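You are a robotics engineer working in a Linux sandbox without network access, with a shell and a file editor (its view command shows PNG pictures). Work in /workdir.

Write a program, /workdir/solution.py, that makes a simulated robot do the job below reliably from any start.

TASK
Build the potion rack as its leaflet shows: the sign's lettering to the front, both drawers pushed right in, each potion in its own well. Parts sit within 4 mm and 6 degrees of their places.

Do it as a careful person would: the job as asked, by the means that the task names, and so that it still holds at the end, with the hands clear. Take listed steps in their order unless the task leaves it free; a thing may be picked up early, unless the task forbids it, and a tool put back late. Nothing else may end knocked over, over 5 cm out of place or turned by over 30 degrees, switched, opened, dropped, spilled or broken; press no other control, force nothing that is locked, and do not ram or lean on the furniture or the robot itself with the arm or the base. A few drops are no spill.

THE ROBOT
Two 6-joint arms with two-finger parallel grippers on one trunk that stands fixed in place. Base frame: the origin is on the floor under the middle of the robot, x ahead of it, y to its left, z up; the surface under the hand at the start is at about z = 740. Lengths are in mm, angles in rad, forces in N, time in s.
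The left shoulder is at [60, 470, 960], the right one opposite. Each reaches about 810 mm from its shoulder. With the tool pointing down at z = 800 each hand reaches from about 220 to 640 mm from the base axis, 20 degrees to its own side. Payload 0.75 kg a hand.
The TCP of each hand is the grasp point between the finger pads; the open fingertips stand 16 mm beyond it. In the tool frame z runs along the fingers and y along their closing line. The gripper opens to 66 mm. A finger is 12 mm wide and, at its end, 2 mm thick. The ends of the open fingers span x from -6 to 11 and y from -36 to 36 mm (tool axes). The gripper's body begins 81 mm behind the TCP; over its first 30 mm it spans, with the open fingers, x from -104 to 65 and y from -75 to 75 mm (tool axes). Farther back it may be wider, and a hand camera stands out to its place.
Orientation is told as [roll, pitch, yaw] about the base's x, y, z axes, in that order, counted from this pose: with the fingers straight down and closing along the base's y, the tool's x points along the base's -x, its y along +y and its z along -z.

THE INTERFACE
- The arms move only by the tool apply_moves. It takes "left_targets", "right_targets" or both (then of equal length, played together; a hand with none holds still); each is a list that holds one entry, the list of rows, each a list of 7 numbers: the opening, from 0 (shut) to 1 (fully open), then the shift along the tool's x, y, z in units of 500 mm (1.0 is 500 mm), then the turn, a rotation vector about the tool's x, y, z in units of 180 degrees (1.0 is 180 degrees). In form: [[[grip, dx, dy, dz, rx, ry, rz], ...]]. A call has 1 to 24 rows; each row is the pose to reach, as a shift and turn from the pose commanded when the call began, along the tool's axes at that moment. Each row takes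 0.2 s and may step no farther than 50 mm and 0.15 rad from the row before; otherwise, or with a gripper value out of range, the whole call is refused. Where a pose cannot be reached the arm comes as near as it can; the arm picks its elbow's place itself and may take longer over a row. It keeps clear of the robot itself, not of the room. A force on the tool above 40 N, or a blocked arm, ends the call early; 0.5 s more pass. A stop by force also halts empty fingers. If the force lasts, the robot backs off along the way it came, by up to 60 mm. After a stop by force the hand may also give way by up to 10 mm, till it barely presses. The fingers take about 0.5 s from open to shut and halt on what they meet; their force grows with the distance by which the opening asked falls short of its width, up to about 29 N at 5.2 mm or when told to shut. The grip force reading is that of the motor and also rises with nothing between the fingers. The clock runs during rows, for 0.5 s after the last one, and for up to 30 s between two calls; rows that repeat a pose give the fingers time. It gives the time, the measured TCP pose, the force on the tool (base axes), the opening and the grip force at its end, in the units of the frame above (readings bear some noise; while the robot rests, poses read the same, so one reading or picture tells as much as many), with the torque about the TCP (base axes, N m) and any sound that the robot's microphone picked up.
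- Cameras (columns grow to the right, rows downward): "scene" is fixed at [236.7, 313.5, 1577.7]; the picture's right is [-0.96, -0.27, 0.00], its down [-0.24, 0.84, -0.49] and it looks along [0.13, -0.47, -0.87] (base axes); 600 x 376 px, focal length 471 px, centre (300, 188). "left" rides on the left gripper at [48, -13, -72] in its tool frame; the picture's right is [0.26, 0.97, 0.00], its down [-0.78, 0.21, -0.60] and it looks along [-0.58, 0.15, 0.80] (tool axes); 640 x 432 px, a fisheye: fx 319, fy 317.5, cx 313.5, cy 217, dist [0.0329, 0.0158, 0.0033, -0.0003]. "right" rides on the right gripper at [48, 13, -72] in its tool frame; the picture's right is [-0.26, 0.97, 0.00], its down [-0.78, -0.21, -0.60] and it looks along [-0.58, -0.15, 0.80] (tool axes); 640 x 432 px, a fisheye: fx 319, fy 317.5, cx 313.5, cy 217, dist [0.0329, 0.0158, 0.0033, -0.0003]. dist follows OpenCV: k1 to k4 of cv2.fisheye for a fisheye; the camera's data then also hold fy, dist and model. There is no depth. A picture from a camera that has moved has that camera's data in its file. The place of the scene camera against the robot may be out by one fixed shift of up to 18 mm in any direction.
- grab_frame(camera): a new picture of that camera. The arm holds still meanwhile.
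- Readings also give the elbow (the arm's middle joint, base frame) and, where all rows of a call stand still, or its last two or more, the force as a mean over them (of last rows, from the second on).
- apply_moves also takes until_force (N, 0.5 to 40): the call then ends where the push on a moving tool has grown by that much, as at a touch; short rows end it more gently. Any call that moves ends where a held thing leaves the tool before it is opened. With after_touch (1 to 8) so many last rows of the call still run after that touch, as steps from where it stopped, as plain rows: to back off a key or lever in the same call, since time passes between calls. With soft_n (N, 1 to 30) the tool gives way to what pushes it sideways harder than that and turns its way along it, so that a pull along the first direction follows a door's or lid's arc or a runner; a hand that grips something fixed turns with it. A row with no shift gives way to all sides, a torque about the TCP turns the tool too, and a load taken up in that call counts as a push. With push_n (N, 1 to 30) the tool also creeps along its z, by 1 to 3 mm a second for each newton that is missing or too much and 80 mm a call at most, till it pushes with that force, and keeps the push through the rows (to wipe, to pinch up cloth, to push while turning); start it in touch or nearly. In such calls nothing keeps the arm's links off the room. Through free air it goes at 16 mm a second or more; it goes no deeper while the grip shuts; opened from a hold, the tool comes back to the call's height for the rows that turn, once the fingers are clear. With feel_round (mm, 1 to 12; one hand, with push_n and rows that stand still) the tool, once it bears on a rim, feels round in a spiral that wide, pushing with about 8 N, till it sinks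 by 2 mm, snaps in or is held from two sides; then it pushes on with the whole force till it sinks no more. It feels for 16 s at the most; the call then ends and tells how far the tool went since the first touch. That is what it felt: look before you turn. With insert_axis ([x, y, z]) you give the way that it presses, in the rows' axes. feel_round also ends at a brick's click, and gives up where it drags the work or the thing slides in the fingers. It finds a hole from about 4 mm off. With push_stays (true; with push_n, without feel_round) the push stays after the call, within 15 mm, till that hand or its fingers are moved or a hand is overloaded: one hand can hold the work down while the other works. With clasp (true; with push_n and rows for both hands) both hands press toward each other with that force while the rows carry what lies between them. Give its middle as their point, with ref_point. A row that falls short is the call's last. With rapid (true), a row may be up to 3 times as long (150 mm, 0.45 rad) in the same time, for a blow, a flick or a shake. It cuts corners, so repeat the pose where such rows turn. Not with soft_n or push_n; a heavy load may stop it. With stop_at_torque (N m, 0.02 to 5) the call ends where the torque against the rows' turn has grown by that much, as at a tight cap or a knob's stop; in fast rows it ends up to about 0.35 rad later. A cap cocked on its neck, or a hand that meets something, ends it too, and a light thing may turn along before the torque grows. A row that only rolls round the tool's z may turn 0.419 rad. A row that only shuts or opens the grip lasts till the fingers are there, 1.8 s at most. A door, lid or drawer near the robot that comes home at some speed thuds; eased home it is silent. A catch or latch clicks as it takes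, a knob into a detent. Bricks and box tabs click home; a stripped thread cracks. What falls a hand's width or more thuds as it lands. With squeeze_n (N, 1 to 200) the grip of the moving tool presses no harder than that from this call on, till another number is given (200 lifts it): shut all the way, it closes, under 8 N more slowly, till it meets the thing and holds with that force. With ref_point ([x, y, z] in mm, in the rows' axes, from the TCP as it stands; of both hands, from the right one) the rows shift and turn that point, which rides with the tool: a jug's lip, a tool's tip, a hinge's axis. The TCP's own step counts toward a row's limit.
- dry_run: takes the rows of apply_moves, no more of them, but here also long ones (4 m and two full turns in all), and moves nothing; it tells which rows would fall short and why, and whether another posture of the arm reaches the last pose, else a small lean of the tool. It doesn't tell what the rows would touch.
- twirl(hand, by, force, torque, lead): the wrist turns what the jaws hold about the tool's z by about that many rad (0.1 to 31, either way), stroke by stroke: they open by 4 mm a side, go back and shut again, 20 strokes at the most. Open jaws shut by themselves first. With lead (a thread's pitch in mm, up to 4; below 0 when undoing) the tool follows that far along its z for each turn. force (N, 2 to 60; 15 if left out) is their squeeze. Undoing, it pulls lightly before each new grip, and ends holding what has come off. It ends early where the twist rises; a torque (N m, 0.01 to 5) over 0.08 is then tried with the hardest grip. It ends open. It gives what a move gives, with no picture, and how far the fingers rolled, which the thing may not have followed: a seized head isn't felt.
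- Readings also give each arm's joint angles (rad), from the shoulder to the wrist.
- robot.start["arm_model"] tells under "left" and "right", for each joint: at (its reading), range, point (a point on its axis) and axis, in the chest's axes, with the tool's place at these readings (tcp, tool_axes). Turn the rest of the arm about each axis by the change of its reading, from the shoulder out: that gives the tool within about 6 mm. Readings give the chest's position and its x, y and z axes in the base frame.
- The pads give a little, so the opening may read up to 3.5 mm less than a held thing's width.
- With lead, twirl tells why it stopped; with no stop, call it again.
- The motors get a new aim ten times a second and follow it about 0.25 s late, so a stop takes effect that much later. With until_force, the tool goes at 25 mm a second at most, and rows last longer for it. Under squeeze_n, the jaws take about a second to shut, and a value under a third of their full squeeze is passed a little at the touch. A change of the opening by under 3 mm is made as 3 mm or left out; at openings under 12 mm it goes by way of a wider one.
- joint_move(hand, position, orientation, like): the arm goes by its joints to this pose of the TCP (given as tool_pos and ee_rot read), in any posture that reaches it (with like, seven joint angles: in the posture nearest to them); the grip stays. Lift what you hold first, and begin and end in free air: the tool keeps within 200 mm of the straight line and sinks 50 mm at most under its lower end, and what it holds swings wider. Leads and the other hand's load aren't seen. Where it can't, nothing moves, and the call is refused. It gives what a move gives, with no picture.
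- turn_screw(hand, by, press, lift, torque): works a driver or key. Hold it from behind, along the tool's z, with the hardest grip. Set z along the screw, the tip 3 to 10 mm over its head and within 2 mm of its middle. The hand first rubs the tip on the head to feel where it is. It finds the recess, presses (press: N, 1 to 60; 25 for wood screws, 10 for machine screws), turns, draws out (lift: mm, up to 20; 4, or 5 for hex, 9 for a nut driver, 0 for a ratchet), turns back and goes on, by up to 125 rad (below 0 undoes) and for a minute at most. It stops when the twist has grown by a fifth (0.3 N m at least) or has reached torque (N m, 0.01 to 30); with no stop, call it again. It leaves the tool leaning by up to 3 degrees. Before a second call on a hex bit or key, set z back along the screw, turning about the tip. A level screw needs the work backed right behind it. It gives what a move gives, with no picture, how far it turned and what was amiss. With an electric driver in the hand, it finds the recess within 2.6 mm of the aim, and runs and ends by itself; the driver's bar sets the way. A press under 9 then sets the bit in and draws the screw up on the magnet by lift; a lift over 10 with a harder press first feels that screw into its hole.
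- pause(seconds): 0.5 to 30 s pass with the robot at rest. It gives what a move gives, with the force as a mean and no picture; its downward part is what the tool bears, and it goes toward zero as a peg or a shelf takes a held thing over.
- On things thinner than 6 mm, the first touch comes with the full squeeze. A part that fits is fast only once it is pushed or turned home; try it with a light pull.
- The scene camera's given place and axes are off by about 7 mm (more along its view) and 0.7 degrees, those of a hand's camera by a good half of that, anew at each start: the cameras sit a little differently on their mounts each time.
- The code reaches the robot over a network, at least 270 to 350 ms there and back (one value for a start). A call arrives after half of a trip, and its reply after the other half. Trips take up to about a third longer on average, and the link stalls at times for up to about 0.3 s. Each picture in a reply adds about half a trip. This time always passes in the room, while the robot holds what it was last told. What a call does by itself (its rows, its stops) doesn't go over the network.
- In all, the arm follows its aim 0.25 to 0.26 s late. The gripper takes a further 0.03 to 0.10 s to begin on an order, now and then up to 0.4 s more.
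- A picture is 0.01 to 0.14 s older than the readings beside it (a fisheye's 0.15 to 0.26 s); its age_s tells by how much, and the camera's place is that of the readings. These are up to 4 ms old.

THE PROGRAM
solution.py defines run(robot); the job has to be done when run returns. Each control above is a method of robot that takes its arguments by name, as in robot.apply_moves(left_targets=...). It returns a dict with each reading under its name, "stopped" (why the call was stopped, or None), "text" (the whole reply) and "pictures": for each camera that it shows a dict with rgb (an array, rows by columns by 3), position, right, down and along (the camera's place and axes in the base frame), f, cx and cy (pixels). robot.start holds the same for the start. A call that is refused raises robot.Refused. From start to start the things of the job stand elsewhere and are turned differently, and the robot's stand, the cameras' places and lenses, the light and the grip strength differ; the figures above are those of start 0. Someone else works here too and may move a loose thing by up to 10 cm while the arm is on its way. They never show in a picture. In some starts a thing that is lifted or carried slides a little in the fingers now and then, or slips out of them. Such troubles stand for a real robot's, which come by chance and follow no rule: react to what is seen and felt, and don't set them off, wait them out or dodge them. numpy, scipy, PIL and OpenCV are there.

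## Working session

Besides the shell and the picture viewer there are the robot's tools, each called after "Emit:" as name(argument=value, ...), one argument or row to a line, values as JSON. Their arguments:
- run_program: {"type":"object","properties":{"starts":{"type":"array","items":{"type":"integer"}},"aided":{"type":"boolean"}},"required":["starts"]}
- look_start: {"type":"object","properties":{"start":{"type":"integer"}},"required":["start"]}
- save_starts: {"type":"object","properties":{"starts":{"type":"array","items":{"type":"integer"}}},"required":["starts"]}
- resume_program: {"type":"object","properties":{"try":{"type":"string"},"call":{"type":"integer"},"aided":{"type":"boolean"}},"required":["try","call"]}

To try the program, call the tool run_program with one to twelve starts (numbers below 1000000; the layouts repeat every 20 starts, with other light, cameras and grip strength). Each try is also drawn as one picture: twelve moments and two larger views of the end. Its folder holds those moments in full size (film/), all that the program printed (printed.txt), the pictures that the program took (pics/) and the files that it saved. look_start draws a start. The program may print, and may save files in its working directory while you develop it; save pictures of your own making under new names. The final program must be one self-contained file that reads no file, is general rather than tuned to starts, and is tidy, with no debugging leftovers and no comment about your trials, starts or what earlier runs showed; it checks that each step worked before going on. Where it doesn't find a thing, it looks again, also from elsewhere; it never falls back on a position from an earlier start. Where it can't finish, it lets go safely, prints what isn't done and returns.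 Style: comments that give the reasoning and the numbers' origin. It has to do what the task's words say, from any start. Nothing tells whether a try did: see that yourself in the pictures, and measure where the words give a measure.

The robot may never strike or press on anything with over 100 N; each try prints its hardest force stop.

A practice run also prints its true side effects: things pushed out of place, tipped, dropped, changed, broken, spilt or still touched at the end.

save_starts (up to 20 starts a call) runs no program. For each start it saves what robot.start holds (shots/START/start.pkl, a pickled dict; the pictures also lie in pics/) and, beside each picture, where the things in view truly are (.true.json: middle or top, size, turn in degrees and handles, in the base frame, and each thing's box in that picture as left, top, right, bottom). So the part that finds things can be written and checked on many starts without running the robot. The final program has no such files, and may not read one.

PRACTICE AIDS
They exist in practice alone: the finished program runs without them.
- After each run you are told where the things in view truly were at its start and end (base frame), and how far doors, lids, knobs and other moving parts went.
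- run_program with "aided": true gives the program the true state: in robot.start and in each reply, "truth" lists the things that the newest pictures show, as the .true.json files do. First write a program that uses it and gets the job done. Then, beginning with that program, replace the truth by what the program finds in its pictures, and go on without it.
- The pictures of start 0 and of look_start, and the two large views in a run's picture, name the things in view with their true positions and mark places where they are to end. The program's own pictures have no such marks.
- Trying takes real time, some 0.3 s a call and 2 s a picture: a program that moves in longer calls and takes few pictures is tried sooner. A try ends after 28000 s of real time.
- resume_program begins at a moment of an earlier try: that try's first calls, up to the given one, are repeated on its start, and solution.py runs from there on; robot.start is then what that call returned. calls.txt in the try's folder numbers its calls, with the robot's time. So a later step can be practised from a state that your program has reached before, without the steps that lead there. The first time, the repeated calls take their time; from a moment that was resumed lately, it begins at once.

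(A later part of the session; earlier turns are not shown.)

```bash
cd /workdir && cat src/f_plan.py src/h_places.py
```

```text
from e_bench import *

# ----------------------------------------------------------------------------
# Grasps, clearances and paths
# ----------------------------------------------------------------------------

PINCH = np.array([4.4, 0, 11])  # the middle of the patch with which the fingertips hold, in the tool's frame
FAR = 25.0  # gaps beyond this aren't worked out
ROOMY = 20.0  # twice what a moving hand strays from its path
JOINT_STEPS = np.array([0.05, 0.05, 0.07, 0.1, 0.1, 0.12])  # rad to a row, which is up to about 35 mm


def gap(shape, where, other, other_where):
    """The distance between two shapes; below 0 where they overlap."""
    relative, least = inv(other_where) @ where, FAR
    if np.linalg.norm(apply(relative, shape.middle) - other.middle) < shape.radius + other.radius + FAR:
        for a, b, a_in_b in (shape, other, relative), (other, shape, inv(relative)):
            points = apply(a_in_b, a.wires)
            points = points[((points > b.low - FAR) & (points < b.high + FAR)).all(1)]
            least = min(least, b.gaps(points).min(initial=FAR))
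    return least


@functools.lru_cache(None)
def hand_shape(hand_sign, opening):
    fingers = [moved(shift(y=side * opening / 2), solid) for side in (-1, 1) for solid in sum(finger_solids(side), [])]
    return Shape([], fingers + palm_solids(hand_sign))


class Grasp:
    """The tool's pose in a part's frame. flaw rates it for carrying, seating_flaw for fitting the part in."""

    def __init__(self, tool, width, flaw, seating_flaw):
        self.tool, self.width, self.flaw, self.seating_flaw = tool, width, flaw, seating_flaw
        self.pinch = apply(tool, PINCH)
        self.wide, self.loose = int(min(width + 18, OPENING)), int(min(width + 8, OPENING))

    def fits(self, width):
        """The pads give, so the opening reads up to 3.5 mm less than the part's width."""
        return max(self.width - 4, 0.6) < width < self.width + 2.5


# Where each kind of part can be pinched: the point, the closing line, the width, and the two flaws.
# Only one of the places that a part's symmetry makes alike is listed.
NEVER = np.inf
PINCHES = {
    "side": [((x, 0, z), EY, 8, flaw, seating) for x, z, flaw, seating in (
        (-42, 36, 0.8, 3), (-22, 38, 0.3, 0.2), (-4, 40, 0.1, 0), (0, 56, 0, 0.4), (2, 78, 0, 1.5), (20, 44, 0, 0.9),
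        (22, 76, 0, 2), (44, 40, 0.3, 3), (44, 70, 0.2, 4), (44, 105, 0.2, 8), (44, 138, 0.3, NEVER))]
    + [((44, y, z), EX, 24, 2 + abs(y) / 3, NEVER) for y in (-3, 0, 3) for z in (112, 135)]
    + [((-52, y, 32), EZ, 36, 3.5, NEVER) for y in (-3, 3)],
    "divider": [((x, 0, z), EY, 8, 0, seating) for x, z, seating in ((0, 32, 0), (-11, 32, 0.2), (-24, 34, 2.5))]
    + [((x, y, z), EZ, width, 3, NEVER) for x, z, width in ((-32, 31.5, 35), (-10, 24.5, 49)) for y in (-3, 3)]
    + [((0, y, 4), EX, 44, 3, NEVER) for y in (-3, 3)],
    "tread": [((0, y, 9), EX, 42, y / 100, y / 25) for y in (0, 10, 20, 35)]
    + [((0, 66, 9), EX, 42, 0.8, NEVER), ((0, 76, 7), EZ, 14, 1, NEVER), ((-12, 0, 7), EZ, 14, 1, 3), ((0, 50, 5), EX, 42, 1.5, NEVER)],
    "sign": [((0, y, z), EX, 6, abs(y) / 80, abs(y) / 60)
             for y, z in ((0, 27), (-24, 26), (24, 26), (-48, 25), (48, 25), (-72, 22), (72, 22))]
    + [((x, y, width / 2), EZ, width, 3, NEVER) for x in (-3.5, 3.5) for y, width in ((-42, 38), (0, 40), (42, 38))],
    "drawer": [((-19, 0, 21), EY, 57, 0.2, 0), ((6, 0, 21), EY, 57, 0, 3)]
    + [((-27.5, y, 27), EX, 5, 0.5, 0.5) for y in (-15, 15)] + [((6, y, 23), EY, 3, 1, NEVER) for y in (-27, 27)]
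    + [((6, y, 15.5), EZ, 31, 2, NEVER) for y in (-25, 25)],
    "potion": [((0, 0, 21), EY, 22, 0, 0), ((0, 0, 44), EY, 9.4, 1, 2)],
}
SYMMETRIES = {"divider": 2, "tread": 2, "potion": 24}  # turns about z that leave a part the same


def pinching(point, across, angles):
    """The tool's poses that shut on a point along a line, coming at it from these angles round that line."""
    for angle, sign in itertools.product(angles, (1, -1)):
        along = rot(across * angle * DEG) @ np.roll(across, 1)
        yield pose(point, np.column_stack([np.cross(sign * across, along), sign * across, along])) @ shift(*-PINCH)


def gets_round(shape, grasp, skew=np.eye(4)):
    """Whether the open hand clears the part, and both fingers meet it as they shut even if the hand is 3 mm out."""
    def distance(hand, tool):
        return gap(hand, tool, shape, np.eye(4))

    tool = grasp.tool @ skew
    return (all(distance(FINGER_SHAPES[side], tool @ shift(x, side * (grasp.width / 2 - 3), -3)) < 0 for side in (-1, 1) for x in (-3, 3))
            and distance(hand_shape(0, int(grasp.width + 3)), grasp.tool) > 0.3
            and all(distance(hand_shape(0, grasp.wide), tool @ shift(z=-back)) > 3.5 for back in (0, 20, 45)))


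@functools.lru_cache(None)
def grasps_of(name):
    """All ways of coming at the pinches in which the hand clears the part itself."""
    # The upper tread goes in between the posts, where a few degrees count.
    angles = np.arange(0, 360, 7.5 if name == "tread" else 15)
    found = [Grasp(tool, width, *flaws) for point, across, width, *flaws in PINCHES[name.split()[-1]]
             for tool in pinching(point, across, angles)]
    found = [grasp for grasp in found if gets_round(SHAPES[name], grasp)]
    if name == "tread":
        # With one finger in a well, the hand stays in front of the posts and can lean, which gives more reach.
        found += [Grasp(tool, 11.5, 1.5, 2) for y in (-WELL_Y, WELL_Y)
                  for tool in pinching((-15.2, y, 13), EX, (250, 255, 270, 285, 290))]
    return found


def symmetries_of(name):
    count = SYMMETRIES.get(name.split()[-1], 1)
    return [turn(EZ, 360 * k / count) for k in range(count)]


def posture_flaw(arm, tools):
    """Rates the postures for a stack of tool poses; infinite where the arm can't work in them."""
    tools = shift(*-arm.error.state[12:15]) @ tools
    q = arm.kinematics.joints(tools) - arm.error.state[:6]
    stretch, wrist = arm.kinematics.stretch(tools), q[..., 4] / DEG
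    margin = np.minimum(q - arm.kinematics.limits[:, 0], arm.kinematics.limits[:, 1] - q).min(-1)
    # The arm is straight at 606 mm. A straight wrist is singular, and a folded one nears the forearm.
    flaw = (np.maximum(stretch - 555, 0) / 25) ** 2 + (np.maximum(45 - wrist, 0) / 12) ** 2
    flaw = flaw + (np.maximum(wrist - 92, 0) / 12) ** 2 + 0.1 * q[..., 3] ** 2 + 0.03 * q[..., 5] ** 2
    return np.where((stretch < 598) & (wrist > 22) & (wrist < 112) & (margin > 0.12), flaw, np.inf)


def crowding(arm, opening, tools, obstacles):
    """Rates how near the hand comes to the obstacles in these poses; infinite where it would touch."""
    shape, flaw = hand_shape(arm.kinematics.hand_sign, opening), 0.0
    for body in obstacles:
        where = body.pose
        least = min(gap(shape, tool, body.shape, where) for tool in tools)
        if least < 1:
            return np.inf
        # Within 3.5 mm the hand's error may make it graze, which is harmless on the board and the plinth.
        nearness = (max(12 - least, 0) / 5) ** 2 + 3 * max(3.5 - least, 0)
        flaw += nearness * (0.3 if body.name in ("board", "plinth") else 1)
    return flaw


def forearm_points(arm, q):
    points = arm.kinematics.frames(q + arm.error.state[:6])[0] + arm.error.state[12:15]
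    return np.linspace(points[2], points[3], 8)


def room_at(bench, arm, q):
    """The least gap between the arm, with what it holds, and all else."""
    tool, other = arm.error.true_pose(q), bench.other(arm)
    moving = [(hand_shape(arm.kinematics.hand_sign, int(max(arm.opening, arm.width))), tool)]
    if arm.held:
        moving.append((arm.held.shape, tool @ arm.held.local))
    obstacles = bench.obstacles(arm.held) + other.bodies
    least = min(gap(*mover, body.shape, body.pose) for mover in moving for body in obstacles)
    # A forearm is taken as 40 mm in radius.
    own, others = forearm_points(arm, q), forearm_points(other, other.q)
    least = min([least, np.linalg.norm(own[:, None] - others, axis=2).min() - 80]
                + [shape.gaps(apply(inv(where), others)).min() - 40 for shape, where in moving]
                + [body.shape.gaps(apply(inv(body.pose), own)).min() - 40 for body in obstacles])
    return least


def raised(arm, q, height):
    """The posture so much higher, drawn in toward the shoulder as far as the reach asks for."""
    tool = shift(z=height) @ arm.kinematics.tool(q)
    inward = unit((arm.kinematics.shoulder - apply(tool, (0, 0, -HAND))) * (1, 1, 0))
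    for _ in range(30):
        if arm.kinematics.stretch(tool) > 590:
            tool = shift(*8 * inward) @ tool
    return arm.kinematics.joints(tool)


def way_out(bench, arm, q):
    """The posture 35 mm on, in the direction that gives the most room; the same one if none gives more."""
    tool, options = arm.kinematics.tool(q), [(4 * min(room_at(bench, arm, q), ROOMY) + 2, q)]
    back = -tool[:3, 2]
    for direction in (EZ, back, unit(EZ + back), unit(EZ - EX), -EX) if arm.held else (back, unit(EZ + back), EZ):
        if options[0][0] < 4 * ROOMY:
            tools = np.array([shift(*mm * direction) @ tool for mm in (5, 12, 22, 35)])
            postures = arm.kinematics.joints(tools)
            if arm.kinematics.stretch(tools).max() < 600:
                options.append((sum(min(room_at(bench, arm, p), ROOMY) for p in postures) - len(options), postures[-1]))
    return max(options, key=lambda option: option[0])[1]


def plan_path(bench, arm, goal):
    """Postures, one to a row, that lead to the goal posture: straight if there is room, else over the top."""
    def distance(a, b):
        mm, degrees = apart(arm.kinematics.tool(a), arm.kinematics.tool(b))
        return mm + 1.5 * degrees  # a degree moves the far end of a part by 1.5 mm

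    def room(q, wanted, growth):
        """The room at a posture, or None if it is too little. Near the path's ends it need only grow from theirs."""
        needed = min(wanted, *(own - 1 + growth * distance(q, end) for end, own in ends))
        found = room_at(bench, arm, q) if q[4] > 0.25 else -np.inf
        return found if found >= needed else None

    def rows(corners, *needs):
        coarse = [start]
        for a, b in zip(corners, corners[1:]):
            coarse.extend(np.linspace(a, b, int(np.ceil(np.abs((b - a) / JOINT_STEPS).max())) + 1)[1:])
        rooms = {0: ends[0][1]}
        for k in 1 + random.permutation(len(coarse) - 1):
            rooms[k] = room(coarse[k], *needs)
            if rooms[k] is None:
                return None
        # The less room there is, the shorter the rows: the arm then strays less, and no corner slips between two checks.
        path = []
        for k, (a, b) in enumerate(zip(coarse, coarse[1:])):
            least = min(rooms[k], rooms[k + 1])
            steps = np.linspace(a, b, int(distance(a, b) / max(1.2 * least, 8)) + 2 if least < FAR else 2)[1:]
            if any(room(q, *needs) is None for q in steps[:-1]):
                return None
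            path.extend(steps)
        return path or [goal]

    random, start, limits = np.random.default_rng(0), arm.q, arm.kinematics.limits
    ends = [(q, room_at(bench, arm, q)) for q in (start, goal)]
    outs = [way_out(bench, arm, q) for q in (start, goal)]
    heights = sorted(itertools.product((0, 50, 110, 180), repeat=2), key=sum)
    for wanted, growth, strays in (ROOMY, 0.25, 0), (ROOMY, 0.25, 1), (14, 0.15, 0), (14, 0.1, 3), (8, 0.04, 3):
        for rises, _ in itertools.product(heights, range(max(strays, 1))):
            first, last = (raised(arm, q, rise) if rise else q for q, rise in zip(outs, rises))
            stray = (first + last) / 2 + random.normal((0, -0.3, 0, 0, 0, 0), (0.25, 0.2, 0.25, 0.4, 0.3, 0.7))
            corners = np.array([start, outs[0], first, stray if strays else first, last, outs[1], goal])
            if ((corners[2:] > limits[:, 0]) & (corners[2:] < limits[:, 1])).all():
                if path := rows(corners, wanted, growth):
                    return path
    return None
from g_route import *

# ----------------------------------------------------------------------------
# The places in the rack and the ways into them
# ----------------------------------------------------------------------------


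class Way:
    """How a part is felt into an opening with 0.4 mm of play a side, by a hand that is steady to 1 mm.

    The part comes in tilted and a little aside, so that one corner is sure to dip into the opening. Dragged
    under a light push, that corner meets the opening's wall just as the rest of the part is free to drop in.
    A displacement is the pivot's shift from its place (mm) and the part's turn (degrees, a rotation vector).
    entry is the displacement at the first touch, and end the one at which the fingers let go. Each sweep
    is a direction, the shift to be reached along it, and the depth that ends it sooner. swing is the
    direction of one more sweep that is made without the push.
    """

    def __init__(self, pivot, entry, sweeps, end=(0, 0, 0, 0, 0, 0), inward=-EZ, swing=None):
        self.pivot, self.entry, self.end = (np.array(vector, float) for vector in (pivot, entry, end))
        self.sweeps, self.inward, self.swing = sweeps, inward, swing
        self.steps = [self.displaced(displacement) for displacement in (self.before(20), self.entry, self.end)]

    def before(self, mm):
        return self.entry - np.concatenate([self.inward * mm, np.zeros(3)])

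    def displaced(self, displacement):
        return pose(self.pivot + displacement[:3], rot(displacement[3:] * DEG)) @ shift(*-self.pivot)

    def displacement(self, displaced):
        return np.concatenate([apply(displaced, self.pivot) - self.pivot, rotvec(displaced[:3, :3]) / DEG])

    def flaw(self, arm, pinch):
        """Pressing on a corner twists the part in the fingers the more, the farther off to the side they hold it.
        A drag toward the arm's shoulder turns that joint's friction round, and the light push gets heavy."""
        outward = unit(EX + arm.kinematics.hand_sign * EY)
        heavy = np.mean([1 - direction @ outward for direction, *_ in self.sweeps])
        return (np.linalg.norm(np.cross(pinch - self.pivot, self.inward)) / 40) ** 2 + heavy


def plate_ways(front, back):
    """One end of the tab dips into the slot, is drawn across it, and then along it to the slot's end.

    The other end is 9.5 mm higher, which keeps it off the rim meanwhile: there it would stick.
    """
    tilt = np.arcsin(9.5 / (back - front)) / DEG
    return [Way((x, 0, 0), (-4 * end, -1.8 * side, 14, -3 * side, tilt * end, 0), [(side * EY, 3, 4)], swing=end * EX)
            for x, end in ((front, -1), (back, 1)) for side in (-1, 1)]


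def tread_ways(height):
    """The front edge is low. The sides lean by 3.3 degrees in their slots before the holes slide on the pegs."""
    return [Way((0, 0, 0), (-2, -1.3 * side, 12.6, 0, -7, 0), [(side * EY, 1.5 + height / 17, 4), (EX, 1.5, 4)],
                (0, 0, 1.2, 0, -2.5, 0)) for side in (-1, 1)]


def sign_ways():
    """First its notches drop over the forks' back prongs. Then it is drawn forward, into the forks:
    under a drag the other way the rack would tip."""
    return [Way((-3, 0, 0), (3.5, -2.5 * side, 19.5, 0, -10, 0), [(side * EY, 2.5 + 164 / 17, 4), (-EX, 2.5, 11)]) for side in (-1, 1)]


def drawer_ways():
    """One back corner leads. 40 mm short of home the drawer stands firmly, and the fingers are still outside."""
    return [Way((42.5, 28.5 * side, 0), (-68, -2.2 * side, 2.5, 0, 0, -6 * side), [(side * EY, 2.5, 5)], (-42, 0, 1, 0, 0, 0), EX)
            for side in (-1, 1)]


def potion_ways():
    return [Way(11 * toward, (*(-2.2 * toward[:2]), 7, *(7 * np.cross(EZ, toward))), [(toward, 2.5, 4)])
            for toward in (unit(EX + EY), unit(EX - EY))]


# How far each kind of part can be from its place while it sits in it: mm along and degrees about x, y and z.
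PLAYS = {"side": (0.4, 0.4, 0.1, 3.5, 0.3, 0.7), "divider": (0.4, 0.4, 0.1, 3.5, 0.3, 1), "tread": (0.8, 5, 0.5, 0.4, 1, 0.7),
         "sign": (1.2, 8, 0.5, 0.4, 4, 0.8), "drawer": (0.8, 1, 0.2, 0.3, 0.3, 1.5), "potion": (1.5, 3, 0.5, 2, 2, 0.1)}


class Place:
    """Where a part belongs, in the plinth's frame, and the places of the parts that it sits on."""

    def __init__(self, plinth, title, at, ways, supports=()):
        self.plinth, self.title, self.local, self.ways, self.supports = plinth, title, shift(*at), ways, supports
        self.name = title if "potion" in title else title.split()[-1]
        self.play, self.part = np.multiply(PLAYS[title.split()[-1]], (1, 1, 1, DEG, DEG, DEG)), None

    @property
    def pose(self):
        """The place follows the parts under it within their play."""
        plinth, strays = self.plinth.pose, []
        for support in self.supports:
            if support.part:
                shape = support.part.shape
                nearest = np.clip((inv(support.local) @ self.local)[:3, 3], shape.low, shape.high)
                strays.append(apply(inv(plinth) @ support.part.pose, nearest) - apply(support.local, nearest))
        return plinth @ shift(*np.mean(strays or [np.zeros(3)], axis=0)) @ self.local


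def leaflet_steps(plinth):
    """The leaflet's steps 2 to 9 (the plinth of step 1 lies ready); left and right are as seen from the front."""
    def both(titles, x, y, z, ways, supports=()):
        return [Place(plinth, title, (x, y * side, z), ways, supports) for title, side in zip(titles, (1, -1))]

    sides = both(("left side", "right side"), 6, SIDE_Y, 6, plate_ways(-36, 34))
    lower = Place(plinth, "lower tread", (-29, 0, 56), tread_ways(48), sides)
    upper = Place(plinth, "upper tread", (15, 0, 98), tread_ways(90), sides)
    return [sides,
            [Place(plinth, "divider", (-13, 0, 6), plate_ways(-22, 22))],
            [lower],
            [upper],
            [Place(plinth, "sign", (50, 0, 150), sign_ways(), sides)],
            both(("left drawer", "right drawer"), -19.5, 33, PLINTH_TOP, drawer_ways()),
            both(("blue potion", "green potion"), 15, WELL_Y, 98 + WELL_FLOOR, potion_ways(), [upper]),
            both(("red potion", "yellow potion"), -29, WELL_Y, 56 + WELL_FLOOR, potion_ways(), [lower])]
```

```bash
cd /workdir && cat src/g_route.py src/i_act.py
```

```text
from f_plan import *

# ----------------------------------------------------------------------------
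# Which hand takes a part how, and whether it has to change hands on the way
# ----------------------------------------------------------------------------

LIFT = 35.0  # clears the 12 mm rails and the 14 mm slots with room to spare
STAND_OFF = 60.0  # from so far back along the fingers the camera has the whole pinch in view
NEAR_OFF = 26.0  # the last stop: the fingertips are still outside the part
PEEP = 50  # an opening at which the camera sees well between the fingers
STANDS_ALONE = ("tread", "drawer", "potion")


class Hold:
    """An arm with a grasp. The part is relabelled by twin, one of its symmetries; way is how it is fitted in.

    skew is the tool's departure from the grasp before the fingers shut.
    """

    def __init__(self, flaw, arm, grasp, twin=np.eye(4), way=None, skew=np.eye(4)):
        self.flaw, self.arm, self.grasp, self.twin, self.way, self.skew = flaw, arm, grasp, twin, way, skew


def best_holds(bench, part, where, pairs, ways, opening):
    """For each pair of arm and grasp, the best twin and way at this pose of the part; best first.

    A way's steps are displacements, in the part's axes: the hand carries the part through them, and it
    comes or goes with open fingers at the last one.
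    """
    obstacles, holds = bench.obstacles(part), []
    options = list(itertools.product(symmetries_of(part.name), ways))
    twins = np.array([twin for twin, _ in options])
    passing = np.array([[where @ step for step in way.steps] for _, way in options])
    backs = np.array([shift(z=-back) for back in (0, 25, STAND_OFF)])
    for arm, grasp in pairs:
        tools = twins @ grasp.tool
        carried = passing @ tools[:, None]
        free = carried[:, -1:] @ backs
        flaws = posture_flaw(arm, np.concatenate([free, carried[:, :-1]], 1))
        flaws = (flaws.max(1) + flaws[:, 0]) / 2 + [way.flaw(arm, apply(twin, grasp.pinch)) for twin, way in options]
        best = Hold(np.inf, arm, grasp)
        for k in np.argsort(flaws)[:12]:
            if flaws[k] < best.flaw - 0.1:
                flaw = flaws[k] + crowding(arm, getattr(grasp, opening), free[k], obstacles)
                if flaw < best.flaw:
                    flaw += crowding(arm, int(grasp.width), carried[k, :-1], obstacles) / 2
                if flaw < best.flaw:
                    best = Hold(flaw, arm, grasp, *options[k])
        if best.flaw < np.inf:
            best.flaw += 1.5 * part.failures[arm, grasp]
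            holds.append(best)
    return sorted(holds, key=lambda hold: hold.flaw)


class Upward:
    def __init__(self, where):
        self.steps = [inv(where) @ shift(z=LIFT) @ where, np.eye(4)]

    def flaw(self, arm, pinch):
        return 0.0


def pickups(bench, part, where, pairs=None):
    pairs = pairs or list(itertools.product(bench.arms, grasps_of(part.name)))
    holds = best_holds(bench, part, where, pairs, [Upward(where)], "wide")
    for hold in holds:
        hold.flaw += hold.grasp.flaw
    return sorted(holds, key=lambda hold: hold.flaw)


def awkward_pickup(bench, part, count=30000):
    """For a part that lies where the usual grasps can't get at it: the best of many drawn round them, or None.

    The fingers open less and may come askew, as the pads square the part up when they shut. The leaflet,
    which stands up to 65 mm behind the room that is kept for it, is given 25 mm less.
    """
    def strays(*deviations):
        twists = RANDOM.normal(0, deviations, (count, 6)) * (1, 1, 1, DEG, DEG, DEG)
        return twists, np.array([shift(*PINCH) @ from_twist(twist) @ shift(*-PINCH) for twist in twists])

    obstacles = [body for body in bench.obstacles(part) if body is not bench.surroundings]
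    obstacles.append(Body("surroundings", shift(25), SHAPES["surroundings"], bench.plinth))
    usual, twins = RANDOM.choice(grasps_of(part.name), count), RANDOM.choice(symmetries_of(part.name), count)
    squared = np.array([grasp.tool for grasp in usual]) @ strays(14, 0, 4, 0, 6, 0)[1]
    angles, skews = strays(0, 0, 0, 13, 0, 7)
    tools = part.pose @ twins @ squared @ skews
    passing = np.stack([tools @ shift(z=-back) for back in (0, 25, STAND_OFF)] + [shift(z=LIFT) @ tools], 1)
    flaws = np.array([posture_flaw(arm, passing).max(1) for arm in bench.arms]) + ((angles / (10 * DEG)) ** 2).sum(1)
    flaws[:, tools[:, 2, 2] > 0] = np.inf
    best = Hold(np.inf, None, None)
    for side, k in zip(*np.unravel_index(np.argsort(flaws, None), flaws.shape)):
        arm, grasp = bench.arms[side], Grasp(squared[k], usual[k].width, usual[k].flaw, usual[k].seating_flaw)
        grasp.wide -= 5
        if flaws[side, k] >= best.flaw:
            break
        if gets_round(part.shape, grasp, skews[k]):
            flaw = flaws[side, k] + crowding(arm, grasp.wide, passing[k, :3], obstacles)
            if flaw < best.flaw:
                best = Hold(flaw, arm, grasp, twins[k], skew=skews[k])
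    return best if best.arm else None


def seatings(bench, part, place, pairs):
    pairs = [(arm, grasp) for arm, grasp in pairs if grasp.seating_flaw < NEVER]
    holds = best_holds(bench, part, place.pose, pairs, place.ways, "loose")
    for hold in holds:
        hold.flaw += hold.grasp.seating_flaw
    return sorted(holds, key=lambda hold: hold.flaw)


def meeting(bench, part, giver, taker, twin):
    """The best pose of the part in the air for passing it on, with its flaw; None if the hands would clash."""
    given, taken = giver.grasp.tool, twin @ taker.grasp.tool
    hands = [hand_shape(hold.arm.kinematics.hand_sign, hold.grasp.wide) for hold in (giver, taker)]
    room = min(gap(hands[0], given @ shift(z=-a), hands[1], taken @ shift(z=-b)) for a, b in ((0, 0), (25, 0), (0, 25)))
    if room < 12 or given[:3, 2] @ taken[:3, 2] > 0.45:
        return None
    # The hands come from their own sides. The turn about the line between them and the place are free.
    across = unit(given[:3, 2] - taken[:3, 2]) * giver.arm.kinematics.hand_sign
    other = unit(np.cross(across, np.roll(given[:3, 1], 1) + 0.1 * given[:3, 0]))
    centred = inv(pose((given[:3, 3] + taken[:3, 3]) / 2, np.column_stack([other, across, np.cross(other, across)])))
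    wheres = np.array([shift(x, y, z) @ turn(EX, roll) @ turn(EY, angle) @ centred
                       for x, y, z, roll, angle in itertools.product((300, 360, 420), (-60, 0, 60), (900, 950, 1000),
                                                                     (-25, 0, 25), range(0, 360, 30))])
    flaws = (wheres[:, 2, 3] - 900) / 500 + (max(20 - room, 0) / 5) ** 2
    for hold, tool in (giver, given), (taker, taken):
        flaws = flaws + np.maximum(*(posture_flaw(hold.arm, wheres @ tool @ shift(z=-back)) for back in (0, STAND_OFF)))
    for k in np.argsort(flaws)[:60]:
        moving = [(part.shape, wheres[k])] + [(hand, wheres[k] @ tool @ shift(z=-back))
                                              for hand, tool in zip(hands, (given, taken)) for back in (0, STAND_OFF)]
        if flaws[k] < np.inf and all(gap(*mover, body.shape, body.pose) >= FAR for mover in moving for body in bench.obstacles(part)):
            return flaws[k], wheres[k]
    return None


def free_spots(bench, part):
    """Upright poses on the board that leave the part well clear of all else, the handiest first."""
    yaws = {"tread": (0, 30, 60, 90, 120, 150), "drawer": (0, 60, -60)}.get(part.name, (0,))
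    spots = [bench.board.pose @ shift(x, y) @ turn(EZ, yaw)
             for x in range(-155, 0, 15) for y in range(-300, 301, 30) for yaw in yaws]
    spots.sort(key=lambda spot: np.hypot(spot[0, 3] - 330, spot[1, 3]))
    board = bench.board.shape
    for spot in spots:
        corners = apply(inv(bench.board.pose) @ spot, part.shape.corners)[:, :2]
        if ((corners > board.low[:2] + 3) & (corners < board.high[:2] - 3)).all() and all(
                gap(part.shape, spot, body.shape, body.pose) > 18 for body in bench.things[1:] if body is not part):
            if gap(part.shape, shift(z=4) @ spot, board, bench.board.pose) > 3.9:
                yield spot


class Route:
    """The next moves for a part: its first hold, then straight to its seat, to the other hand or to a spot."""

    def __init__(self, flaw, first, seat=None, taker=None, meeting=None, spot=None):
        self.flaw, self.first, self.seat, self.taker, self.meeting, self.spot = flaw, first, seat, taker, meeting, spot


def direct_route(firsts, seats):
    seat_of = {(seat.arm, seat.grasp): seat for seat in seats}
    routes = [Route(first.flaw + seat.flaw, first, seat=seat) for first in firsts if (seat := seat_of.get((first.arm, first.grasp)))]
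    return min(routes, key=lambda route: route.flaw, default=Route(np.inf, None))


def route_by_spot(bench, part, firsts, seats, best):
    """Improves on the best route by setting the part down and taking it anew."""
    def leg(holds, spot):
        before = {(hold.arm, hold.grasp): hold for hold in holds}
        return min(((there.flaw + before[there.arm, there.grasp].flaw, before[there.arm, there.grasp], there.twin)
                    for there in pickups(bench, part, spot, list(before))), key=lambda one: one[0], default=(np.inf,) * 3)

    if part.kind in STANDS_ALONE and best.flaw > firsts[0].flaw + seats[0].flaw + 3:
        firsts, seats = ([hold for arm in bench.arms for hold in [h for h in holds if h.arm is arm][:count]]
                         for holds, count in ((firsts, 8 if best.first else 40), (seats, 8)))
        for spot in itertools.islice(free_spots(bench, part), 30):
            flaw, first, twin = leg(firsts, spot)
            if flaw + seats[0].flaw + 3 < best.flaw and (flaw := flaw + leg(seats, spot)[0] + 3) < best.flaw:
                best = Route(flaw, first, spot=spot @ twin)
    return best


def route_by_hands(bench, part, firsts, seats, best):
    """Improves on the best route by passing the part to the other hand. That counts as a larger flaw than a spot."""
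    pairs = sorted((first.flaw + seat.flaw + 4, k, n) for k, first in enumerate(firsts[:150]) for n, seat in enumerate(seats)
                   if first.arm is not seat.arm)
    twins, met = symmetries_of(part.name), 0
    for flaw, k, n in pairs[:3000]:
        for twin in twins[::max(len(twins) // 4, 1)] if flaw < best.flaw and met < 25 else ():
            found = meeting(bench, part, firsts[k], seats[n], twin)
            met += found is not None
            if found and flaw + found[0] < best.flaw:
                best = Route(flaw + found[0], firsts[k], taker=Hold(0.0, seats[n].arm, seats[n].grasp, twin), meeting=found[1])
    return best


def best_route(bench, part, firsts, seats):
    return route_by_hands(bench, part, firsts, seats, route_by_spot(bench, part, firsts, seats, direct_route(firsts, seats)))


def relay_route(bench, part, firsts, seats):
    """The last resort: the other hand takes the part anyhow, so long as a route leads on from there."""
    best, met = Route(np.inf, None), 0
    takers = [(first, Hold(first.flaw + grasp.flaw + 1.5 * part.failures[bench.other(first.arm), grasp], bench.other(first.arm), grasp, twin))
              for first in firsts[:12] for grasp in grasps_of(part.name) for twin in symmetries_of(part.name)[:2]]
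    for k in np.argsort([taker.flaw for _, taker in takers] + RANDOM.uniform(0, 2, len(takers)))[:1500]:
        first, taker = takers[k]
        found = meeting(bench, part, first, taker, taker.twin)
        if found and taker.flaw + found[0] + 4 < best.flaw:
            flaw, met = found[0] + 4 + best_route(bench, part, [taker], seats).flaw, met + 1
            if flaw < best.flaw:
                best = Route(flaw, first, taker=taker, meeting=found[1])
            if met >= (6 if best.first else 25):
                break
    return best


def plan_route(bench, part, place):
    """The best route from where the part is, lying or held, or None."""
    pairs = list(itertools.product(bench.arms, grasps_of(part.name)))
    held = [(arm, arm.grasp) for arm in bench.arms if arm.held is part]
    firsts = [Hold(0.0, *pair) for pair in held] or pickups(bench, part, part.pose)
    seats = seatings(bench, part, place, pairs + held)
    for plan in (best_route, relay_route) if firsts and seats else ():
        route = plan(bench, part, firsts, seats)
        if route.first:
            return route
    return None
from h_places import *

# ----------------------------------------------------------------------------
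# Taking a part, passing it on and setting it down
# ----------------------------------------------------------------------------


def travel(bench, arm, tool):
    """Brings the hand to a true pose along a path that clears everything."""
    arm.resync()
    path = plan_path(bench, arm, arm.error.joints_for(tool))
    if path is None:
        raise NoWay(f"no free path for the {arm.name} arm")
    arm.trim[:] = 0
    arm.play(path)


def park(bench, arm):
    """High and off to its own side, out of the other arm's way."""
    parked = pose(arm.kinematics.shoulder + (250, -20 * arm.kinematics.hand_sign, 60), FINGERS_DOWN)
    if apart(arm.hand.pose, parked)[0] > 60:
        travel(bench, arm, parked)


def viewpoint(bench, arm, target, direction, distance):
    """The rating and the tool's pose for a view of the target from about that direction and distance."""
    random = np.random.default_rng(0)
    directions = unit(unit(np.asarray(direction, float)) + random.normal(0, 0.25, (60, 3)) * np.linspace(0, 1.5, 60)[:, None])
    cameras = []
    for along in directions:
        right = unit(np.cross(along, (0.1, 1, 0)))
        camera = pose(target - along * distance, np.column_stack([right, np.cross(along, right), along]))
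        cameras += [camera @ turn(EZ, roll) for roll in range(0, 360, 20)]
    # The fingers fill the lower half of the picture, so the target is put 15 degrees above the middle.
    tools = np.array(cameras) @ turn(EX, -15) @ inv(arm.camera.local)
    flaws = posture_flaw(arm, tools) + 10 * (1 - np.array(cameras)[:, :3, 2] @ directions[0])
    for k in np.argsort(flaws)[:40]:
        if flaws[k] < np.inf and room_at(bench, arm, arm.error.joints_for(tools[k])) > 22:
            return flaws[k], tools[k]
    return np.inf, None


def sight(bench, arm, part):
    bench.look(arm, part)
    if bench.astray:
        raise Mishap(f"the {arm.name} hand's camera doesn't see the rack where it was")
    for other in bench.parts:
        if other.doubtful and (other is part or other.place):
            raise Mishap(f"the {other.name} isn't where it was")


def close_on(bench, part, hold):
    """Comes at the part along the fingers, checking its place twice on the way, and shuts them on it."""
    arm, grasp = hold.arm, hold.grasp

    def tool(back):
        return part.pose @ hold.twin @ grasp.tool @ hold.skew @ shift(z=-back)

    arm.opening = grasp.wide
    part.failures[arm, grasp] += 1  # until it has worked
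    planned = tool(0)
    travel(bench, arm, tool(STAND_OFF))
    for _ in range(2):
        sight(bench, arm, part)
        moved_off = max(np.divide(apart(planned, tool(0)), (8, 8))) > 1
        if part.parent is None and (moved_off or any(other.doubtful for other in bench.parts)):
            raise Mishap(f"things have moved, so the grasp of the {part.name} has to be planned anew")
        if part.support[0] < 10:
            raise Mishap(f"the {arm.name} hand's camera can't see the {part.name}")
        arm.settle(tool(NEAR_OFF), 1.5, 1.0, 3)
    arm.move(tool(0), 8)
    if apart(arm.hand.pose, tool(0))[0] < 6:
        arm.settle(tool(0), 1.5, 1.0, 2)
        arm.grip(0)
    if not grasp.fits(arm.width):
        arm.grip(min(arm.width + 6, grasp.wide))
        arm.move(arm.hand.pose @ shift(z=-STAND_OFF), 10)
        raise Mishap(f"the fingers missed the {part.name}")
    part.failures[arm, grasp] -= 1


def hold_fast(part, hold):
    """The pads square the part up. What the hand missed its aim by in their plane remains."""
    arm, pinch = hold.arm, hold.grasp.tool @ shift(*PINCH)
    arm.held, arm.grasp = part, hold.grasp
    missed = to_twist(inv(part.pose @ hold.twin @ pinch) @ arm.hand.pose @ shift(*PINCH)) * (1, 0, 1, 0, 1, 0)
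    part.attach(arm.hand, pinch @ from_twist(missed) @ shift(*-PINCH), PINCH)
    part.leave_place()


def has_slid(arm):
    """Whether the part has left its planned grasp by more than the plan's clearances allow. If so, notes the real one."""
    grasp, real = arm.grasp, inv(arm.held.local)
    if max(np.divide(apart(grasp.tool, real), (4, 5))) < 1:
        return False
    arm.grasp = Grasp(real, grasp.width, grasp.flaw, grasp.seating_flaw)
    return True


def let_go(arm):
    """Opens the fingers a little and draws them back the way they came."""
    part, where = arm.held, arm.held.pose
    arm.held = None
    if part.parent is arm.hand:
        part.lay(where, 1.5, 2)
    arm.grip(arm.grasp.loose)
    arm.move(arm.hand.pose @ shift(z=-STAND_OFF), 10)


def pick_up(bench, part, hold):
    arm = hold.arm
    park(bench, bench.other(arm))
    close_on(bench, part, hold)
    part.origin = part.pose @ hold.twin
    hold_fast(part, hold)
    arm.move(shift(z=LIFT) @ arm.hand.pose, 8)
    sight(bench, arm, part)


def hand_over(bench, part, giver, taker, meeting):
    travel(bench, giver, meeting @ inv(part.local))
    sight(bench, giver, part)
    part.doubt = part.doubt + spread(3, 1, shift(*part.shape.middle))  # the two hands' errors differ by about so much
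    close_on(bench, part, taker)
    hold_fast(part, taker)
    let_go(giver)
    sight(bench, taker.arm, part)
    park(bench, giver)


def put_down(bench, arm, spot):
    part = arm.held
    travel(bench, arm, shift(z=LIFT) @ spot @ inv(part.local))
    sight(bench, arm, part)
    arm.move(shift(z=6) @ spot @ inv(part.local), 10)
    postures = arm.line(spot @ inv(part.local), 2)
    arm.play(postures)
    arm.play(postures[-1:], force=-2 * EZ)
    let_go(arm)
    part.lay(shift(z=spot[2, 3] - part.pose[2, 3]) @ part.pose, 2, 3)
    sight(bench, arm, part)


def lay_aside(bench, arm):
    """Sets a held part down at a free spot, upright if the grasp allows, and else as it hangs where it came from."""
    part = arm.held
    for spot in itertools.islice(free_spots(bench, part), 60 * (part.kind in STANDS_ALONE)):
        for hold in pickups(bench, part, spot, [(arm, arm.grasp)]):
            return put_down(bench, arm, spot @ hold.twin)
    travel(bench, arm, shift(z=LIFT) @ part.origin @ inv(part.local))
    lower_to_touch(arm)
    part.doubtful = True


def lower_to_touch(arm):
    """Lowers a held part, however it sits in the fingers, until it bears on something, and lets go."""
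    try:
        arm.move(shift(z=BOARD_LEVEL - arm.hand.pose[2, 3]) @ arm.hand.pose, 4, until_force=8)
    except Mishap:
        pass  # that was the touch
    let_go(arm)
```

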